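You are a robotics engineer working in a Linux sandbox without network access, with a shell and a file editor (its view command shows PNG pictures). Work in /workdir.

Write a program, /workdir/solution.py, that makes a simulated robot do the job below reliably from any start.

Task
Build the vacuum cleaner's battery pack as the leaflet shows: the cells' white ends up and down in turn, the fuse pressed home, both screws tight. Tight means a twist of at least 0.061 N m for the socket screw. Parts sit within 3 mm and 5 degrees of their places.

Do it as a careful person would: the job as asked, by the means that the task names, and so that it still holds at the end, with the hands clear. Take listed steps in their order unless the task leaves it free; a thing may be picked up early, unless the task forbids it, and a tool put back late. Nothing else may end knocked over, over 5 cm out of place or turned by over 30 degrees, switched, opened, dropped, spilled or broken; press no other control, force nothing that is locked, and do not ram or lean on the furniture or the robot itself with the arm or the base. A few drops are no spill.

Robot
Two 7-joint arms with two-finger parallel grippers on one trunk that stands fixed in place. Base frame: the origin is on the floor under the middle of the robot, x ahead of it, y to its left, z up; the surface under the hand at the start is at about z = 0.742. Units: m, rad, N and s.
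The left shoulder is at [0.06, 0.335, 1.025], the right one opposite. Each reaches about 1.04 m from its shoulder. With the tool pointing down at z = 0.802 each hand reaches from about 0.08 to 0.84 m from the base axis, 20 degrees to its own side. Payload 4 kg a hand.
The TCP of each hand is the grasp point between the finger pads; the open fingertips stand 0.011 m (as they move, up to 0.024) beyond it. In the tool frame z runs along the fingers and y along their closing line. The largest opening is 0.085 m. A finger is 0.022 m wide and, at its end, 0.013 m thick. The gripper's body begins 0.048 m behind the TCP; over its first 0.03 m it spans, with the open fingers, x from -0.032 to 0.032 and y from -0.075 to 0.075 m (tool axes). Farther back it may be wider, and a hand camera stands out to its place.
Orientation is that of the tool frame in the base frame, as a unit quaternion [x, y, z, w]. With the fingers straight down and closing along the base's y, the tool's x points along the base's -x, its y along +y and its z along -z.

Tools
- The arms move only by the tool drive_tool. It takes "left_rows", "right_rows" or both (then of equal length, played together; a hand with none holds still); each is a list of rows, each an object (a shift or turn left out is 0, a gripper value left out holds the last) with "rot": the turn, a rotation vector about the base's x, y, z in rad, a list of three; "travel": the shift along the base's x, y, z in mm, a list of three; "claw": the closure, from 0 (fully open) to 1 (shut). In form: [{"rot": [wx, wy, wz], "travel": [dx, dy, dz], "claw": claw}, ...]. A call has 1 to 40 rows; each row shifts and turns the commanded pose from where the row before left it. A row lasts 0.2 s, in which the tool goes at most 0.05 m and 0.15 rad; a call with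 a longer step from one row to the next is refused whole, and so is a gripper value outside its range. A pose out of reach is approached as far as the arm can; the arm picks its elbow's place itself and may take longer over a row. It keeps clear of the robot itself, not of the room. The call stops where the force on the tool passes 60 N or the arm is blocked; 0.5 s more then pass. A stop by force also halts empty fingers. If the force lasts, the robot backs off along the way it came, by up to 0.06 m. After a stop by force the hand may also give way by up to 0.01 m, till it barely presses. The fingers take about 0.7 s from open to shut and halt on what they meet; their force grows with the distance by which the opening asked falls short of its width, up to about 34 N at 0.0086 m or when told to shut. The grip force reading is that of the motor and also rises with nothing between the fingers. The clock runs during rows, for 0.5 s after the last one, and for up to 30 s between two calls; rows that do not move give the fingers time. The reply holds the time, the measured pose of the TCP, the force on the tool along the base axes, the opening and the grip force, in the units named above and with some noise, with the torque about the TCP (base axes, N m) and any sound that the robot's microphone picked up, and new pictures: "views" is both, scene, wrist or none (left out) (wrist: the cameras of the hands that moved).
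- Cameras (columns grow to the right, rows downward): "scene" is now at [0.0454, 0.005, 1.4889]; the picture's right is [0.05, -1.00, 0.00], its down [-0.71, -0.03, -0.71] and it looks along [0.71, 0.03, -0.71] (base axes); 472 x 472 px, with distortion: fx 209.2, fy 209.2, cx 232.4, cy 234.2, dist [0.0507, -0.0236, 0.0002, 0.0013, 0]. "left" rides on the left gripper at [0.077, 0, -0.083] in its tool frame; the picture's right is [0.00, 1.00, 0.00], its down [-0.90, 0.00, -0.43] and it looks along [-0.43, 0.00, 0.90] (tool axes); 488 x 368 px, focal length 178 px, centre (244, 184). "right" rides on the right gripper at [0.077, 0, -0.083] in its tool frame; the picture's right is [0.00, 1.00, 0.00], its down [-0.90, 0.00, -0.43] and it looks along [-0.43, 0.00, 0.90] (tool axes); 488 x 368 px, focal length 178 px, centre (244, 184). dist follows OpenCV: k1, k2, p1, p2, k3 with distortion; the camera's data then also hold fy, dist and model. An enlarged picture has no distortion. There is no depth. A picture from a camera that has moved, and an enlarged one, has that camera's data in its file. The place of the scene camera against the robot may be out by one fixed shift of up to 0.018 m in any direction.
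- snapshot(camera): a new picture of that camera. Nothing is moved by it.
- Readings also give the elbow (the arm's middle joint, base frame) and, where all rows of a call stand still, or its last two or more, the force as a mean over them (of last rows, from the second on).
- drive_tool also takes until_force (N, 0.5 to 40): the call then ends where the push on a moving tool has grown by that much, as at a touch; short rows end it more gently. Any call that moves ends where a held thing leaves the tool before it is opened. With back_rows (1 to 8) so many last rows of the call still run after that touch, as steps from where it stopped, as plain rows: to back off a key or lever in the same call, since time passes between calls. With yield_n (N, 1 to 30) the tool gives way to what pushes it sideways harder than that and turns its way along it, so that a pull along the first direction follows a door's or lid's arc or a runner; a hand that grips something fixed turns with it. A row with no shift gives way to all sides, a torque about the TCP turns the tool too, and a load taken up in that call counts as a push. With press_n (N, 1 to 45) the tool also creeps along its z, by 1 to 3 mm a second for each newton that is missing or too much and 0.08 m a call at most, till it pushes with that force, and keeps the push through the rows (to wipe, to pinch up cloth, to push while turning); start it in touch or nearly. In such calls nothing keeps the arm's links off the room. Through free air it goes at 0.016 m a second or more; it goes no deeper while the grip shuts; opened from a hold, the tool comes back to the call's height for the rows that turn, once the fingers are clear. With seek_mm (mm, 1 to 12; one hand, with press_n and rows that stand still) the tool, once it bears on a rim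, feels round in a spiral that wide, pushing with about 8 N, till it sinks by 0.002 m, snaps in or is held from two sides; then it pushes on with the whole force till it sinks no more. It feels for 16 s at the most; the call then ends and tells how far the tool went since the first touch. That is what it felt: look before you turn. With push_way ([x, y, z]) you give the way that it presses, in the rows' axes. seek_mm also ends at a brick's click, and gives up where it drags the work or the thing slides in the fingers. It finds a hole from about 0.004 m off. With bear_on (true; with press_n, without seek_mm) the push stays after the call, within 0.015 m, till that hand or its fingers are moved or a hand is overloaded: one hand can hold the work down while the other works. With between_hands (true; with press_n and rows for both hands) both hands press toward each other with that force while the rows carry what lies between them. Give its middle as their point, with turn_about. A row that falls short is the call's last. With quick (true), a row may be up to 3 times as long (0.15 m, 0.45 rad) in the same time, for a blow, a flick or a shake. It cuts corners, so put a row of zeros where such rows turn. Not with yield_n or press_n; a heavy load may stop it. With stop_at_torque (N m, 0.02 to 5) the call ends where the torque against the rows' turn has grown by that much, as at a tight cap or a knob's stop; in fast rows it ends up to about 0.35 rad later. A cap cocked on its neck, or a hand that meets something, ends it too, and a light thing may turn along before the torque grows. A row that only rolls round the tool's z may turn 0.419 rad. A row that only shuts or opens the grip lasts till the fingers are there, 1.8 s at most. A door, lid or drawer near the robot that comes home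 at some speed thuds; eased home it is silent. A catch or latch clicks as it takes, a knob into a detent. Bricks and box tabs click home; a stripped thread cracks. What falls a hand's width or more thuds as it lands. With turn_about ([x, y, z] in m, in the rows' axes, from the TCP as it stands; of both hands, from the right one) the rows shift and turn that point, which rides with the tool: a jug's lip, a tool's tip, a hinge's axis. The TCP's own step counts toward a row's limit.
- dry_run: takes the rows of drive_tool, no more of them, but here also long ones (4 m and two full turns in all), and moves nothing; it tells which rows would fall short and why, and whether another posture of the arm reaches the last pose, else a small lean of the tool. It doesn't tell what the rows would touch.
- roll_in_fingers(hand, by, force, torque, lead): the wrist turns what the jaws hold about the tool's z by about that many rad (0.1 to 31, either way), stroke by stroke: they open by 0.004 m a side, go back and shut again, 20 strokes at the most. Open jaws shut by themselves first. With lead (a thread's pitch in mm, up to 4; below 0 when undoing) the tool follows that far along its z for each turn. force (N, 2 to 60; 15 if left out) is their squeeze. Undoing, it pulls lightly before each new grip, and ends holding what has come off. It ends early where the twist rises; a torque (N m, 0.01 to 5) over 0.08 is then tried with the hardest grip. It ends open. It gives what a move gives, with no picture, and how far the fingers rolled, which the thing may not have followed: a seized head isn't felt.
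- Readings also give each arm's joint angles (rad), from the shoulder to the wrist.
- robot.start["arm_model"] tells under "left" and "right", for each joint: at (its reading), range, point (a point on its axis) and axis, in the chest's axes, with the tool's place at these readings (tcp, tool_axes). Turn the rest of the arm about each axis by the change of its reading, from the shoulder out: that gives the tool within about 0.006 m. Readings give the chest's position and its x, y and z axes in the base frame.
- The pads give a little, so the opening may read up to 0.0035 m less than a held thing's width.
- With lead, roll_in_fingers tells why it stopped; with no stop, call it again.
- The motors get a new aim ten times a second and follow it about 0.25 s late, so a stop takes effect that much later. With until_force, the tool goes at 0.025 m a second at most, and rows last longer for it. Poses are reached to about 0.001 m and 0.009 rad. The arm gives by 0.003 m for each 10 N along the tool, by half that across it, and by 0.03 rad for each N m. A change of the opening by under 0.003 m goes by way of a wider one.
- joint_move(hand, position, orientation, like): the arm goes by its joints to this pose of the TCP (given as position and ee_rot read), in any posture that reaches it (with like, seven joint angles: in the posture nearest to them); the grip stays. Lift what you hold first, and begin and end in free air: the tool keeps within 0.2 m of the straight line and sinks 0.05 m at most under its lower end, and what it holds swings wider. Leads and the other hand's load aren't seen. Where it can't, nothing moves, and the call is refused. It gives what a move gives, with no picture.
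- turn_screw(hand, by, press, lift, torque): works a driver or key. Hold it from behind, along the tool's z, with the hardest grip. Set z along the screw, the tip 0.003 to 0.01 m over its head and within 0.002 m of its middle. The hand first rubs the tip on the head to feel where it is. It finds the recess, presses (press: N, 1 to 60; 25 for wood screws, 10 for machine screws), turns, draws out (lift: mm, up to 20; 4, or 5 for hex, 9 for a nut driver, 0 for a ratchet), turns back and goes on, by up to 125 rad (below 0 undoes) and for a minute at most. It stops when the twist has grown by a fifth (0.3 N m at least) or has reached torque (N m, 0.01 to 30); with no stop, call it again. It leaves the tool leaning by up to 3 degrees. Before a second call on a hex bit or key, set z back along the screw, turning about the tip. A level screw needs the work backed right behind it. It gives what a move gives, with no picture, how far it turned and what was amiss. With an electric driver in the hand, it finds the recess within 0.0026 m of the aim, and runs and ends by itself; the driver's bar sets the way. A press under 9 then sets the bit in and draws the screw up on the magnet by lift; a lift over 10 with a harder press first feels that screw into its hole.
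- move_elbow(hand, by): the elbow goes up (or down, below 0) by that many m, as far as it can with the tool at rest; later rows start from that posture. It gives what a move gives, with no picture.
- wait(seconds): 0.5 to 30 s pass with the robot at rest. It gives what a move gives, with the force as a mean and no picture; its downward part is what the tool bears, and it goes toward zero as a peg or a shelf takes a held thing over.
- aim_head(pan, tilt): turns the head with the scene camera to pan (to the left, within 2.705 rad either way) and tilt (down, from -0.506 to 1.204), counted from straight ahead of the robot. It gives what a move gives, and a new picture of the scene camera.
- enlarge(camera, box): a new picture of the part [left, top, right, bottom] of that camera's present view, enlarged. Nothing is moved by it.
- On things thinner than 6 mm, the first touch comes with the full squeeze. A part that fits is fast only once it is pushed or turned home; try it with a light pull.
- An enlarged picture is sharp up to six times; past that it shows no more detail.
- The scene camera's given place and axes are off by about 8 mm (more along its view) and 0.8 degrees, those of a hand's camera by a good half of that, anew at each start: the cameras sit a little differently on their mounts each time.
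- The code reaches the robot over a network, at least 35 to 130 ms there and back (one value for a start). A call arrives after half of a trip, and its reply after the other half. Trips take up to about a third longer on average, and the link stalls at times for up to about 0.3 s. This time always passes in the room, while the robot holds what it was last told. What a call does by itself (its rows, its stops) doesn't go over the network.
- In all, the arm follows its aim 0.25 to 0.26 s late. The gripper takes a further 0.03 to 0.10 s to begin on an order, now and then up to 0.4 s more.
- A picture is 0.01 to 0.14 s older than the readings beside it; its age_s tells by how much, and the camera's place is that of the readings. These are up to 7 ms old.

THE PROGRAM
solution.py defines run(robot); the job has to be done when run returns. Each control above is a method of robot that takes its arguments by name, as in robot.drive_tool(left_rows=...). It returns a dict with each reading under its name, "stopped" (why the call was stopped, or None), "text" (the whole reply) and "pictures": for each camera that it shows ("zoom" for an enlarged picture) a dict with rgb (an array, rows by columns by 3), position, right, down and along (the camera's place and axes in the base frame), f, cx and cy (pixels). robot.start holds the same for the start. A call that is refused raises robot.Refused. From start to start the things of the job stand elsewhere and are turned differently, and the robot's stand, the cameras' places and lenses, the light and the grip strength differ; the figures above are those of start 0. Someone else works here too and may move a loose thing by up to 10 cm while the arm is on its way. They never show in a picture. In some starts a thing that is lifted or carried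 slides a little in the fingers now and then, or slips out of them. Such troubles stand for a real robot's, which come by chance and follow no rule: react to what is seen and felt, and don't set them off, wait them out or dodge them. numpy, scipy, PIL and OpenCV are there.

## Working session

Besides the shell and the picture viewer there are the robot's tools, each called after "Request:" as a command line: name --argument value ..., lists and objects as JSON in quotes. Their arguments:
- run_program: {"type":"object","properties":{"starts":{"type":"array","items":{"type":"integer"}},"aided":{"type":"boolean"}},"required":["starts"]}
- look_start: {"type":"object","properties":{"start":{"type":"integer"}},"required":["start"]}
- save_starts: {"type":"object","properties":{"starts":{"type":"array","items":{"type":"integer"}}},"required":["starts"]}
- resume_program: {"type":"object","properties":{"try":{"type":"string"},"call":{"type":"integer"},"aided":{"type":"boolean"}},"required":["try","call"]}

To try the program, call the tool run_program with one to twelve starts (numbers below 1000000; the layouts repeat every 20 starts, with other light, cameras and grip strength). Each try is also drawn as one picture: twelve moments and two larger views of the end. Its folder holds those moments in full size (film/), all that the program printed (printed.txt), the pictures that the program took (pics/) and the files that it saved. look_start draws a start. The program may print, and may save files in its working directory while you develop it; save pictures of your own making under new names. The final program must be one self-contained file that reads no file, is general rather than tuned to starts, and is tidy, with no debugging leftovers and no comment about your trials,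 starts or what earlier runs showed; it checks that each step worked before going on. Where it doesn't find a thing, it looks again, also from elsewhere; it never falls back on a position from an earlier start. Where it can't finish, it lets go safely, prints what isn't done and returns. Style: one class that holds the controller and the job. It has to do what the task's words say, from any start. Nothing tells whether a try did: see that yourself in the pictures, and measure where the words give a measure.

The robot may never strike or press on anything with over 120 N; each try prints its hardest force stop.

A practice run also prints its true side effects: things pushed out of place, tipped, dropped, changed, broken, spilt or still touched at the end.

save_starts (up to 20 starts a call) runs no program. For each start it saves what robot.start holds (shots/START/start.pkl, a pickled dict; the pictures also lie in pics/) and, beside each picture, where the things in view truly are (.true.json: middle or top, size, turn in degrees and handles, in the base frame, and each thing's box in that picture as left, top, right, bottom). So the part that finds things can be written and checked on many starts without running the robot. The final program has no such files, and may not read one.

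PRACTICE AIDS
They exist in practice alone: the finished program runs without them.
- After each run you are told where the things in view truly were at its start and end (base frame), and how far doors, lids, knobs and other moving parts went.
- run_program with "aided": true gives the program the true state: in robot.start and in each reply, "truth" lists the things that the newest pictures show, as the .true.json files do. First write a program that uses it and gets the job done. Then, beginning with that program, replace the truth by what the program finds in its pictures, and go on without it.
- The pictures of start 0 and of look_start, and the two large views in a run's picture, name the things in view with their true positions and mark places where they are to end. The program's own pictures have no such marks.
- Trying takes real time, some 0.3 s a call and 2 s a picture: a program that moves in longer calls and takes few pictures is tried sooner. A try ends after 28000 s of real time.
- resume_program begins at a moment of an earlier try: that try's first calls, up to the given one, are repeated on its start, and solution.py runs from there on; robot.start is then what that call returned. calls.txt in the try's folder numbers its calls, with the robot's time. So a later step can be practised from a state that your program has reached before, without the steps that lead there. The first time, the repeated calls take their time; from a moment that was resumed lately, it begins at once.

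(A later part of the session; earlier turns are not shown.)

```bash
cd /workdir; rm -f tmp/lock*
grep -hi 'crack\|heard\|sound' runs/023*/log.txt | cut -c1-200 | head; grep 'stroke True\|S out\|STEP t' runs/023_start32/log.txt | cut -c1-120 | grep -B1 -A1 'True' ; grep -B2 -A6 'SETBACK' runs/023_start32/log.txt | cut -c1-170
cat > tmp/brief.py <<'E'
import sys,re
last=None; out=[]
for l in open(f'/workdir/runs/{sys.argv[1]}/log.txt'):
    l=l.rstrip(); m=re.search(r'^\[(\d+) .*fit \d+ (\w+) ([a-z ]+) q=(\S+)',l)
    if m and m[2] in('measure_hold','pick','find_base'):
        key=(m[1],m[2],m[3])
        if last and last[0]==key:
            if float(m[4])>last[1]: out[-1]=l; last=(key,float(m[4]))
            continue
        last=(key,float(m[4]))
    else: last=None
    out.append(l)
for l in out:
    if not re.search(sys.argv[2] if len(sys.argv)>2 else 'XXX',l): print(re.sub(r' +',' ',re.sub(r' t=\d+ r=\d+','',l))[:150])
E
python tmp/brief.py 023_start21 'EXC|feel (insert|press|draw)|over |S (down|out)' | sed -n '18,200p'
```

```text
[730 t=1257 r=2073]   S out tip [ -0.    1.3 106.4] roll -2.31 [0.0, 0.0, 0.4] 0.01
[740 t=1280 r=2129]   S stroke True tip [  0.5   0.8 101.8] roll -0.31 [-0.2, 0.0, 2.2] 0.0
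[741 t=1281 r=2132]   S stroke True tip [  0.7   0.7 101.8] roll -0.40 [-0.5, 0.7, 0.4] 0.02
[746 t=1286 r=2142]   S out tip [  0.6   0.6 106.4] roll -0.35 [-0.1, -1.3, 0.1] 0.02
--
[857 t=1487 r=2592]   S out tip [ -0.3  -0.9 106.5] roll -2.30 [0.7, -0.6, -0.7] -0.03
[867 t=1503 r=2621]   S stroke True tip [  0.5   0.3 101.6] roll 0.83 [0.1, 1.0, -0.2] 0.01
[868 t=1504 r=2624]   S stroke True tip [  0.3   0.3 101.6] roll 0.73 [0.3, -0.2, -0.5] 0.02
[872 t=1508 r=2632]   S out tip [  0.3   0.2 105.8] roll 0.78 [0.5, -0.1, -0.7] -0.01
[555 t=918 r=1293]   plan screw 2 8.39 right 1 right 1 ()
[559 t=928 r=1301]   fit 86 pick screw q=0.00 d [0. 0. 0.] [-0. -0. -0.] err [-0.3 -0.3  0.5] foot -0.0 tilt 0.0/0
[559 t=928 r=1301] SETBACK the screw 2 is not where it was
[559 t=928 r=1301] RECOVER ('screw 2', 'right', 1)
[569 t=940 r=1314]   fit 87 check_pack screw q=0.91 d [ 0.4 -0.   0.1] [-0.  -0.1 -0.1] err [-0.  -0.6 -0.2] foot 0.2 tilt 0.2/0
[576 t=956 r=1329]   find screw 2 [0.9, 0.9, 0.89, 0.89] [381.5  47.9  -0. ] err [-0.5 -1.1  0.5] foot -0.0 tilt 0.0/0
[576 t=956 r=1329] STEP install screw 2
[576 t=956 r=1331]   plan screw 2 9.95 right 0 right 0 ()
[581 t=978 r=1346]   fit 88 pick screw q=0.78 d [-0.6  0.4 -0. ] [ 0.  -0.   0.1] err [-1.1 -0.7  0.5] foot -0.0 tilt 0.0/0
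[33] find fuse [0.87, 0.52] [637.4 -56.2 2.6]
[33] find screw 1 [0.81, 0.71, 0.54] [465.9 111.3 -0. ]
[33] find screw 2 [0.71, 0.54] [643.1 -14.5 -0. ]
[33] STEP install lower carrier
[33] plan lower carrier 1.55 left 1 left 1 ()
[37] fit 3 pick lower carrier q=0.77 d [-0.5 0.3 -0. ] [0. 0. 0.] err [-0.4 0.5 0.4] foot -0.1 tilt 0.0/0
[42] grip lower carrier left 24.8 [-0.9, 0.6, 0.8]
[45] DROP lower carrier [634.1 259.6 179.9]
[47] SETBACK the lower carrier has slipped out of the left hand
[47] RECOVER ('lower carrier', 'left', 1)
[57] find lower carrier [0.8, 0.68, 0.39, 0.27] [602.5 245.8 0. ] err [-0.5 -0.2 -3.4] foot -4.0 tilt 0.0/0
[57] STEP install lower carrier
[57] plan lower carrier 32.6 left 87 left 87 ()
[61] fit 4 pick lower carrier q=0.67 d [-0.2 -2.2 0. ] [-0. 0. -0.2] err [-0.7 -2.4 -3.4] foot -4.0 tilt 0.1/0
[72] grip lower carrier left 26.5 [1.4, -1.0, 8.3]
[78] fit 5 measure_hold lower carrier q=0.53 d [ 1.7 0.3 -0.8] [3.3 0.6 0.3] err [-0.5 0.2 -0.7] foot 0.4 tilt 3.3/12
[87] TEXT drive_tool stopped in row 3 (left hand): it sank and bears again, or is held from two sides; the commanded pose is now the measured one
[95] press 0.37
[99] fit 12 check_pack lower carrier q=0.78 d [ 0.2 -0.8 -0.5] [-0.1 0.1 -0.4] err [0.1 0.6 0. ] foot -0.6 tilt 0.1/0
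[99] STEP install cell 1
[99] plan cell 1 29.67 right 7 left 13 ()
[104] fit 13 pick cell q=0.87 d [ 0. 0.3 -0. ] [ 0. -0. 0.1] err [-0.5 1. -0. ] foot 0.1 tilt 90.0/90
[109] grip cell 1 right 17.6 [-1.2, 0.1, 0.8]
[112] DROP cell 1 [494.7 -98.9 187.9]
[114] SETBACK the cell 1 has slipped out of the right hand
[114] RECOVER ('cell 1', 'right', 7)
[124] fit 14 check_pack lower carrier q=0.79 d [0.1 0.2 0.3] [ 0.1 0. -0. ] err [0.2 0.8 0.3] foot -0.3 tilt 0.1/0
[130] find cell 1 [0.94, 0.85, 0.44, 0.49] [ 618. -102.7 7.9] err [-0.9 0.5 -1.2] foot 1.9 tilt 89.9/90
[130] STEP install cell 1
[130] plan cell 1 150.85 right 9 left 13 ()
[130] plan cell 1 150.85 right 9 left 13 ('hood',)
[130] plan cell 1 150.85 right 9 left 13 ('board',)
[130] plan cell 1 150.85 right 9 left 13 ('upper carrier',)
[130] plan cell 1 127.27 right 8 right 8 ()
[134] fit 15 pick cell q=0.87 d [-0. 0.7 0. ] [ 0. 0. -0.2] err [-0.9 1.2 -1.2] foot 1.9 tilt 89.9/90
[140] feel pick True [0.5 0.3 6.2] [0.1, 0.7, 0.2]
[140] SETBACK the fingers do not get around the cell 1
[140] RECOVER ('cell 1', 'right', 9)
[150] fit 16 check_pack lower carrier q=0.79 d [ 0. -0.2 0.2] [0.2 0. 0.1] err [0.2 0.6 0.5] foot -0.3 tilt 0.3/0
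[156] find cell 1 [0.85, 0.86, 0.86, 0.77] [ 618.2 -102.3 7.9] err [-1. 0.9 -1.2] foot 1.9 tilt 89.9/90
[156] STEP install cell 1
[156] plan cell 1 150.92 right 8 left 13 ()
[156] plan cell 1 150.92 right 8 left 13 ('hood',)
[156] plan cell 1 150.92 right 8 left 13 ('board',)
[156] plan cell 1 150.92 right 8 left 13 ('upper carrier',)
[156] plan cell 1 127.11 right 8 right 8 ()
[160] fit 17 pick cell q=0.99 d [ 0.5 -1.3 0. ] [-0. -0. 0.2] err [-0.4 -0.4 -1.2] foot 1.9 tilt 89.9/90
[166] feel pick True [0.3 1.3 6.4] [-0.1, -0.3, 0.4]
[166] SETBACK the fingers do not get around the cell 1
[172] GIVEN UP ('install', 'cell 1')
[172] STEP install upper carrier
[172] plan upper carrier 2.37 left 1 left 1 ()
[176] fit 18 pick upper carrier q=0.93 d [ 0.4 0.4 -0. ] [ 0. 0. -0.1] err [-0.1 0.2 0.5] foot -0.1 tilt 0.0/0
[184] grip upper carrier left 24.8 [0.2, 0.0, 0.6]
[187] DROP upper carrier [505. 202. 177.4]
[189] SETBACK the upper carrier has slipped out of the left hand
[189] RECOVER ('upper carrier', 'left', 1)
[199] fit 19 check_pack cell q=0.91 d [-0.5 1.1 1.1] [-0.4 -0.1 0.1] err [-0.9 0.7 -0. ] foot 2.9 tilt 89.7/90
[199] fit 20 check_pack cell q=0.72 d [-0.1 2.3 0.4] [ 0. 0. -0.] err [0.5 0.5 0.4] foot 1.6 tilt 90.0/90
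[199] fit 21 check_pack cell q=0.75 d [-0.1 2.2 -0.2] [-0. 0. -0.7] err [-0.2 0.8 -0.2] foot 0.9 tilt 90.0/90
[199] fit 22 check_pack cell q=0.86 d [ 0.1 0.1 -0.2] [-0. -0. -0.6] err [ 0.2 -0. -0.2] foot -0.1 tilt 90.0/90
[199] fit 23 check_pack cell q=0.79 d [-0. -0.2 -0.1] [ 0. -0. -0.4] err [ 0.3 0.2 -0.1] foot 0.0 tilt 90.0/90
[199] fit 24 check_pack cell q=0.76 d [ 0.1 -1.3 0.4] [-0. 0. -1.3] err [-0.6 -0.5 0.4] foot 0.5 tilt 90.0/90
[206] find upper carrier [0.89, 0.93, 0.29, 0.27] [504.9 203.4 -0. ] err [-0.1 0.4 0.5] foot -0.0 tilt 0.0/0
[206] STEP install upper carrier
[206] plan upper carrier 2.71 left 0 left 0 ()
[210] fit 25 pick upper carrier q=0.87 d [-0.1 -0.3 -0. ] [-0. 0. -0.] err [-0.2 0.1 0.5] foot -0.0 tilt 0.0/0
[218] grip upper carrier left 24.9 [0.2, 0.5, 0.3]
[223] fit 26 measure_hold upper carrier q=0.85 d [ 0.2 0.1 -0.3] [-0.2 -0.5 -0. ] err [-0.3 0.8 -0.6] foot -0.8 tilt 0.7/1
[224] ASIDE upper carrier
[224] plan upper carrier 1.46 left 0 left 0 ()
[226] feel set_aside True [-0. 1.1 12.3] [0.8, 0.6, 1.5]
[228] STEP install fuse
[228] plan fuse 28.23 right 12 right 12 ()
[232] fit 27 pick fuse q=0.98 d [-0.2 0.1 0. ] [0. 0. 0.5] err [-0.3 0.5 0.6] foot 0.2 tilt 90.0/90
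[243] grip fuse right 19.1 [0.7, -0.7, 0.8]
[246] DROP fuse [629.6 -38.6 180.4]
[248] SETBACK the fuse has slipped out of the right hand
[248] RECOVER ('fuse', 'right', 12)
[258] fit 28 check_pack board q=0.98 d [-0.1 0.4 0.4] [ 0.4 0. -0.1] err [0.1 0.7 0.1] foot -0.1 tilt 0.4/0
[264] find fuse [0.9, 0.92, 0.51, 0.51] [646.4 -46.4 2.5] err [-0.5 0.7 0.5] foot 0.1 tilt 90.0/90
[264] STEP install fuse
[264] plan fuse 68.44 right 0 left 58 ()
[264] plan fuse 68.44 right 0 left 58 ('hood',)
[264] plan fuse 11.52 left 56 left 56 ()
[268] fit 29 pick fuse q=0.92 d [0.2 0. 0. ] [-0. -0. -1.1] err [-0.3 0.7 0.5] foot 0.1 tilt 90.0/90
[273] grip fuse right 18.9 [0.1, -0.6, 1.1]
[280] fit 30 measure_hold fuse q=0.89 d [ 0.8 -0.1 -0.7] [-0.4 2.5 -0.3] err [-0.6 -0.6 0.4] foot 2.1 tilt 47.6/45
[287] grip fuse left 5.1 [-0.9, 0.8, 0.3]
[294] fit 31 measure_hold fuse q=0.65 d [ 0.8 0.1 -0.8] [ 0.2 -1.7 -0.9] err [-0.4 0.1 0.6] foot 0.6 tilt 1.7/2
[295] ASIDE fuse
[295] plan fuse 36.03 left 58 right 61 ()
[301] fit 38 measure_hold fuse q=0.91 d [ 0.5 0. -1.1] [-0.7 3. 0.2] err [-0.3 -0.1 1.9] foot 3.7 tilt 46.6/45
[309] grip fuse right 5.3 [1.5, -1.1, -0.2]
[314] feel set_aside True [-2.1 -0. 14.8] [-0.2, -0.2, 1.0]
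[316] STEP install hood
[316] plan hood -0.31 left 1 left 1 ()
[320] fit 39 pick hood q=0.94 d [ 0.4 -0. 0. ] [-0. 0. 0.1] err [ 0.1 0.8 -0.5] foot -0.0 tilt 0.1/0
[331] grip hood left 40.0 [0.0, -0.4, 0.8]
[334] DROP hood [692.1 142.1 178.7]
[336] SETBACK the hood has slipped out of the left hand
[336] RECOVER ('hood', 'left', 1)
[346] fit 40 check_pack fuse q=0.92 d [-2.3 0.1 0.5] [ 0. 0. -0.5] err [-0.4 0.5 0.7] foot 0.4 tilt 89.9/90
[353] find hood [0.96, 0.96, 0.33, 0.31] [709.6 165.2 0. ] err [-0.4 0.2 -0.5] foot -0.0 tilt 0.0/0
[353] STEP install hood
[353] plan hood 2.16 left 0 left 0 ()
[356] fit 41 pick hood q=0.93 d [-0. -0.1 0. ] [ 0. -0. 0.] err [-0.5 0.1 -0.5] foot -0.0 tilt 0.0/0
[363] grip hood left 39.8 [0.5, -0.6, -0.8]
[368] fit 42 measure_hold hood q=0.90 d [0.8 0. 2.1] [-0.2 0.2 0.1] err [-0.1 0.3 -0.1] foot 1.0 tilt 0.3/0
[382] press 0.67
[386] fit 43 check_pack hood q=0.91 d [ 0.1 -0.4 0.1] [-0.1 0.2 0.2] err [ 0. 0.1 -0.3] foot -0.0 tilt 0.3/0
[386] STEP install screw 1
[386] plan screw 1 6.69 left 41 left 41 ()
[390] fit 44 pick screw q=0.94 d [-0.4 0.1 -0. ] [ 0. -0. 3.4] err [-0.5 0.4 0.5] foot -0.0 tilt 0.0/0
[399] grip screw 1 left 8.2 [-0.2, 0.2, 0.0]
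[402] DROP screw 1 [507.4 81.2 177.8]
[404] SETBACK the screw 1 has slipped out of the left hand
[404] RECOVER ('screw 1', 'left', 41)
[414] fit 45 check_pack hood q=0.97 d [ 0.1 -0.1 0.2] [ 0.1 -0.1 -0.2] err [ 0.1 -0. -0.2] foot 0.2 tilt 0.2/0
[421] find screw 1 [0.87, 0.5, 0.4, 0.41] [456.2 104.7 -13.4] err [ 3.5 -3.4 -6.2] foot -10.0 tilt 13.8/83
[421] STEP install screw 1
[421] plan screw 1 81.77 left 58 left 58 ()
[421] plan screw 1 81.68 left 58 left 58 ()
[425] fit 46 pick screw q=0.76 d [ 0. 0.5 -0. ] [0. 0. 2.9] err [ 3.5 -3. -6.2] foot -10.0 tilt 13.8/83
[436] grip screw 1 left 7.9 [-2.8, 8.7, 19.5]
[441] fit 51 measure_hold screw q=0.60 d [-1.5 0.1 -1.7] [-0.6 0.2 -0.4] err [-0. 0.9 -1.5] foot -2.1 tilt 0.3/62
[455] fit 54 check_pack screw q=0.40 d [0.6 0.5 0.2] [ 0. 0. -0.] err [-0.3 1.4 -3.8] foot -7.4 tilt 0.2/83
[455] STEP install screw 2
[455] plan screw 2 6.51 right 50 right 50 ()
[460] fit 55 pick screw q=0.81 d [ 0.5 0.1 -0. ] [-0. 0. 3.3] err [0.6 0.6 0.5] foot -0.0 tilt 0.0/0
[471] grip screw 2 right 8.0 [0.3, -1.0, 0.6]
[476] fit 56 measure_hold screw q=0.89 d [0.2 0.1 0. ] [-1.1 -2. -0.1] err [0. 0.5 0.3] foot 0.6 tilt 2.6/2
[485] TEXT drive_tool stopped in row 3 (right hand): it sank and bears again, or is held from two sides; the commanded pose is now the measured one
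[492] fit 57 check_pack screw q=0.46 d [-0.3 1.9 -0.1] [-0. 0. -0.] err [-0.6 2.3 -3.9] foot -7.4 tilt 0.2/83
[492] fit 58 check_pack screw q=0.91 d [-0.8 0.8 0. ] [ 0. -0.1 -0. ] err [-0.4 -0.2 -0.2] foot 0.3 tilt 0.2/0
[492] STEP tighten screw 1
[492] plan driver 1.7 right 4 right 4 ()
[495] fit 61 pick driver q=0.77 d [-1.2 1. 0. ] [-0. -0. 1.8] err [-0.6 0. -0.5] foot 0.0 tilt 0.1/1
[500] grip driver right 23.4 [0.0, -0.2, 0.2]
[503] DROP driver [ 649.9 -183.4 135.5]
[505] SETBACK the driver has slipped out of the right hand
[505] RECOVER ('driver', 'right', 4)
[515] fit 62 check_pack screw q=0.46 d [-0.3 -0.2 0.1] [0. 0. 0.] err [-0.9 2.2 -3.8] foot -7.3 tilt 0.3/83
[515] fit 63 check_pack screw q=0.89 d [0. 1.1 0.2] [-0. -0. -0.1] err [-0.4 0.8 0. ] foot 0.5 tilt 0.2/0
[521] find driver [0.23, 0.22, 0.28, 0.26] [655.8 -88. 8. ]
[521] find driver [0.45, 0.29, 0.3, 0.19] [ 611.6 -144.8 -5.3]
[537] find driver [0.88, 0.42, 0.22, 0.16] [692.5 44.1 11.6]
[544] find driver [0.77, 0.77, 0.23, 0.24] [692.8 43.6 11.6] err [ 0.3 -0.5 -0.4] foot 5.0 tilt 90.0/90
[544] STEP tighten screw 1
[544] plan driver 32.61 right 16 left 11 ()
[549] fit 64 pick driver q=0.90 d [0.1 0.2 0. ] [-0. 0. 0.] err [ 0.4 -0.3 -0.4] foot 5.0 tilt 90.0/90
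[556] grip driver right 23.0 [0.6, -0.8, 0.2]
[564] fit 65 measure_hold driver q=0.86 d [ 0.8 0.1 -0.4] [-1.1 -0.1 -0.1] err [-0.1 0.1 -0.2] foot 10.0 tilt 44.6/45
[570] grip driver left 23.1 [-1.3, 0.0, 0.4]
[577] fit 69 measure_hold driver q=0.78 d [-4.3 -0.1 0. ] [0.1 0.6 1.2] err [-0.2 0.3 0.4] foot 0.9 tilt 0.6/0
[582] fit 73 measure_hold driver q=0.73 d [-0.1 0.2 0.2] [ 0. -0.1 -0.9] err [-0.6 0.2 0.1] foot 0.6 tilt 0.4/0
[582] fit 80 aim screw q=0.53 d [ 0.9 -0.6 -0.3] [ 0. -0. 0.] err [ 0. 1.5 -4.1] foot -7.6 tilt 0.3/83
[586] S aim screw [ 0. -1.6] top 110 est 109.4 screw [ 0. -1.6] top 110 est 109.4 hood 99/0 hood 99/0 tip [ 0.4 -0.5 112.8] roll 2.55 [1.2, 0.0, -0.9]
[588] S stroke False tip [-0.7 -0.3 58.2] roll -2.07 [-0.5, -1.6, -2.0] -0.01
[598] fit 81 measure_hold driver q=0.81 d [ 0.1 0. -0.1] [-0. 0.5 -1.2] err [-0.6 0.7 0.7] foot 0.2 tilt 0.7/0
[598] fit 88 aim screw q=0.29 d [ 0.9 -0.1 -0.8] [-0. -0. -0.] err [-7.1 2.4 -4.9] foot -8.5 tilt 0.3/83
[602] S aim screw [ 8. -2.6] top 110 est 109.4 screw [ 8. -2.6] top 110 est 109.4 hood 100/0 hood 100/1 tip [ 0.2 -0. 63.3] roll 2.10 [-2.8, -1.6, 7.3
[603] SETBACK the bit does not meet the screw 1
[603] RECOVER ('driver', 'right', 16)
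[606] STEP stow driver
[607] TEXT drive_tool None
[613] find stand [0.96, 0.97, 0.95, 0.97] [ 671.4 -264.9 0. ]
[613] plan driver 38.68 left 11 right 24 ()
[620] fit 89 measure_hold driver q=0.91 d [ 0.2 0. -0.3] [0.1 0.6 0.4] err [-0.2 0.4 0.3] foot 7.7 tilt 33.3/33
[629] grip driver right 23.1 [-0.7, -0.4, 1.1]
[636] fit 92 measure_hold driver q=0.83 d [ 0.8 -0.1 7.2] [ 0.1 0.8 -0.1] err [0.6 0.5 0.8] foot 0.2 tilt 0.8/0
[645] TEXT drive_tool stopped in row 3 (right hand): it sank and bears again, or is held from two sides; the commanded pose is now the measured one
[653] fit 97 check_pack screw q=0.25 d [ 0.5 1.7 -0. ] [0. 0. 0.] err [-100.5 -185.8 95.9] foot 92.3 tilt 0.3/83
[653] fit 98 check_pack screw q=0.38 d [1. 0.2 0. ] [ 0. 0. -0.] err [-101.3 -336.9 96. ] foot 92.5 tilt 0.2/83
[659] find driver [0.87, 0.77, 0.87, 0.77] [ 670.7 -262.5 6.2] err [ 0. 0.2 -2.4] foot -1.9 tilt 2.2/2
[659] STEP tighten screw 1
[659] plan driver 2.02 right 6 right 6 ()
[662] fit 99 pick driver q=0.91 d [-0.3 0.5 0. ] [-0.1 0. -0.4] err [-0.3 0.7 -2.3] foot -1.9 tilt 2.2/2
[672] grip driver right 23.1 [0.1, -0.3, 0.7]
[677] fit 100 measure_hold driver q=0.82 d [ 1.2 0.1 -2.4] [-0.5 -0.2 -2.6] err [-0.4 -0.4 0. ] foot 0.5 tilt 3.1/3
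[682] fit 107 measure_hold driver q=0.92 d [-0.1 -0.2 0. ] [ 0.1 -0. 1. ] err [-0.2 -0.1 0.1] foot 0.6 tilt 0.5/1
[682] fit 108 aim screw q=0.30 d [-1.3 0.5 -0.7] [ 0. 0. -0.] err [-102.3 -187. 95.2] foot 91.7 tilt 0.3/83
[686] S aim hood 51/83 hood 51/83 tip [ -0.7 1.1 112.6] roll 2.45 [0.2, -0.4, 0.1] 0.03
```

View /workdir/runs/023_start21/film.png

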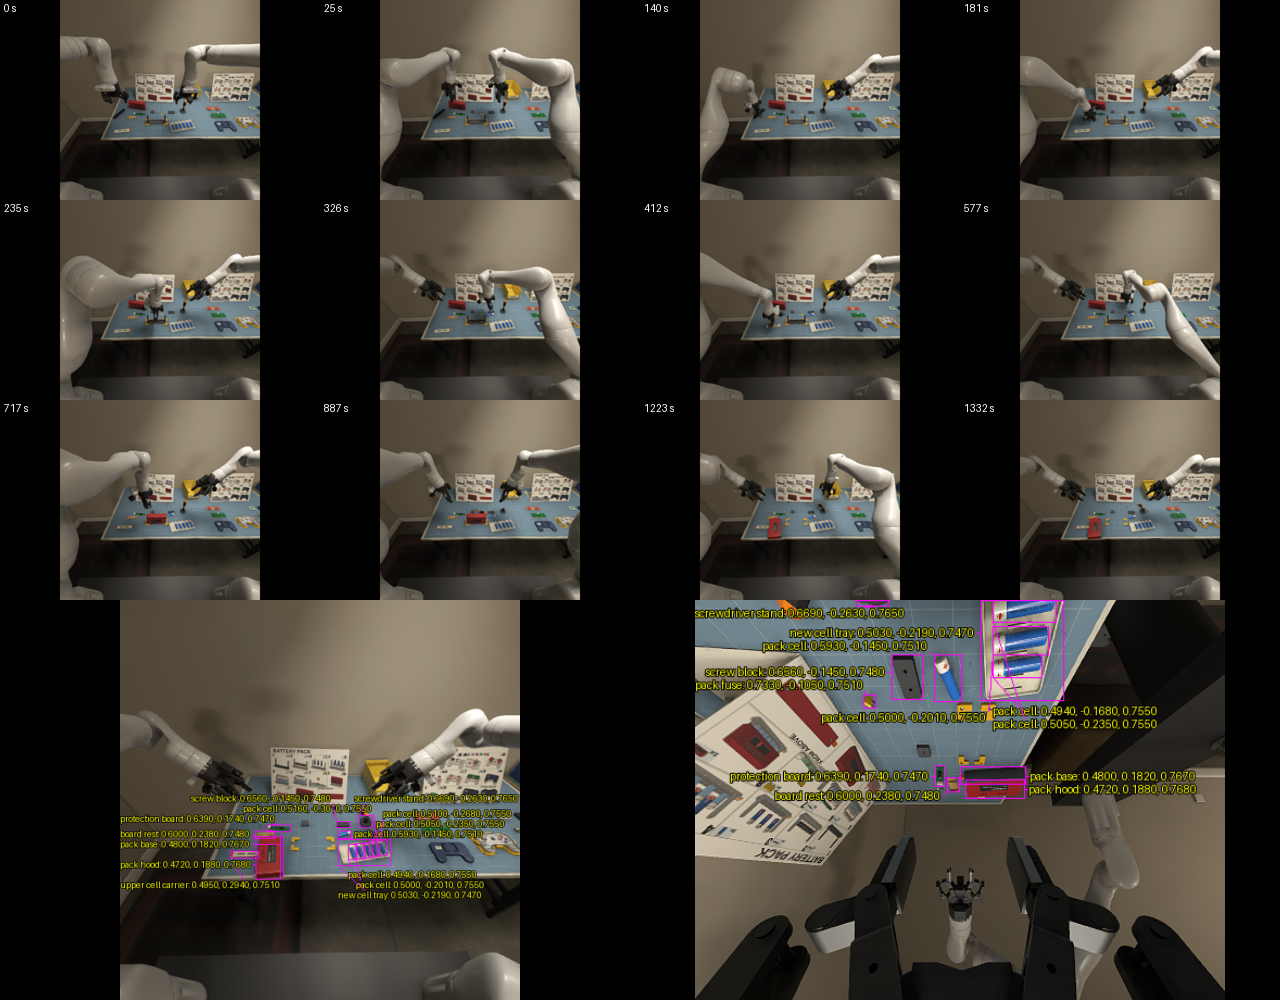

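```bash
cd /workdir; ls; wc -l src/*; cat tools/build.sh
```

```text
exp
pics
runs
shots
solution.py
src
start0
tmp
tools
  196 src/a_head.py
  152 src/b_parts.py
  184 src/c_motion.py
  331 src/d_vision.py
  107 src/e_plan.py
  164 src/f_handle.py
  166 src/g_job.py
 1300 total
#!/bin/bash
# build.sh 'opts' -> dev build; build.sh final -> plain
cd /workdir
if [ "$1" = final ]; then cat src/*.py > solution.py; else (cat src/*.py; echo; echo "OPTS='''$1 '''"; cat tools/z_dev.py) > solution.py; fi
python -m pyflakes solution.py 2>/dev/null; python -c "import ast;ast.parse(open('solution.py').read())"
```

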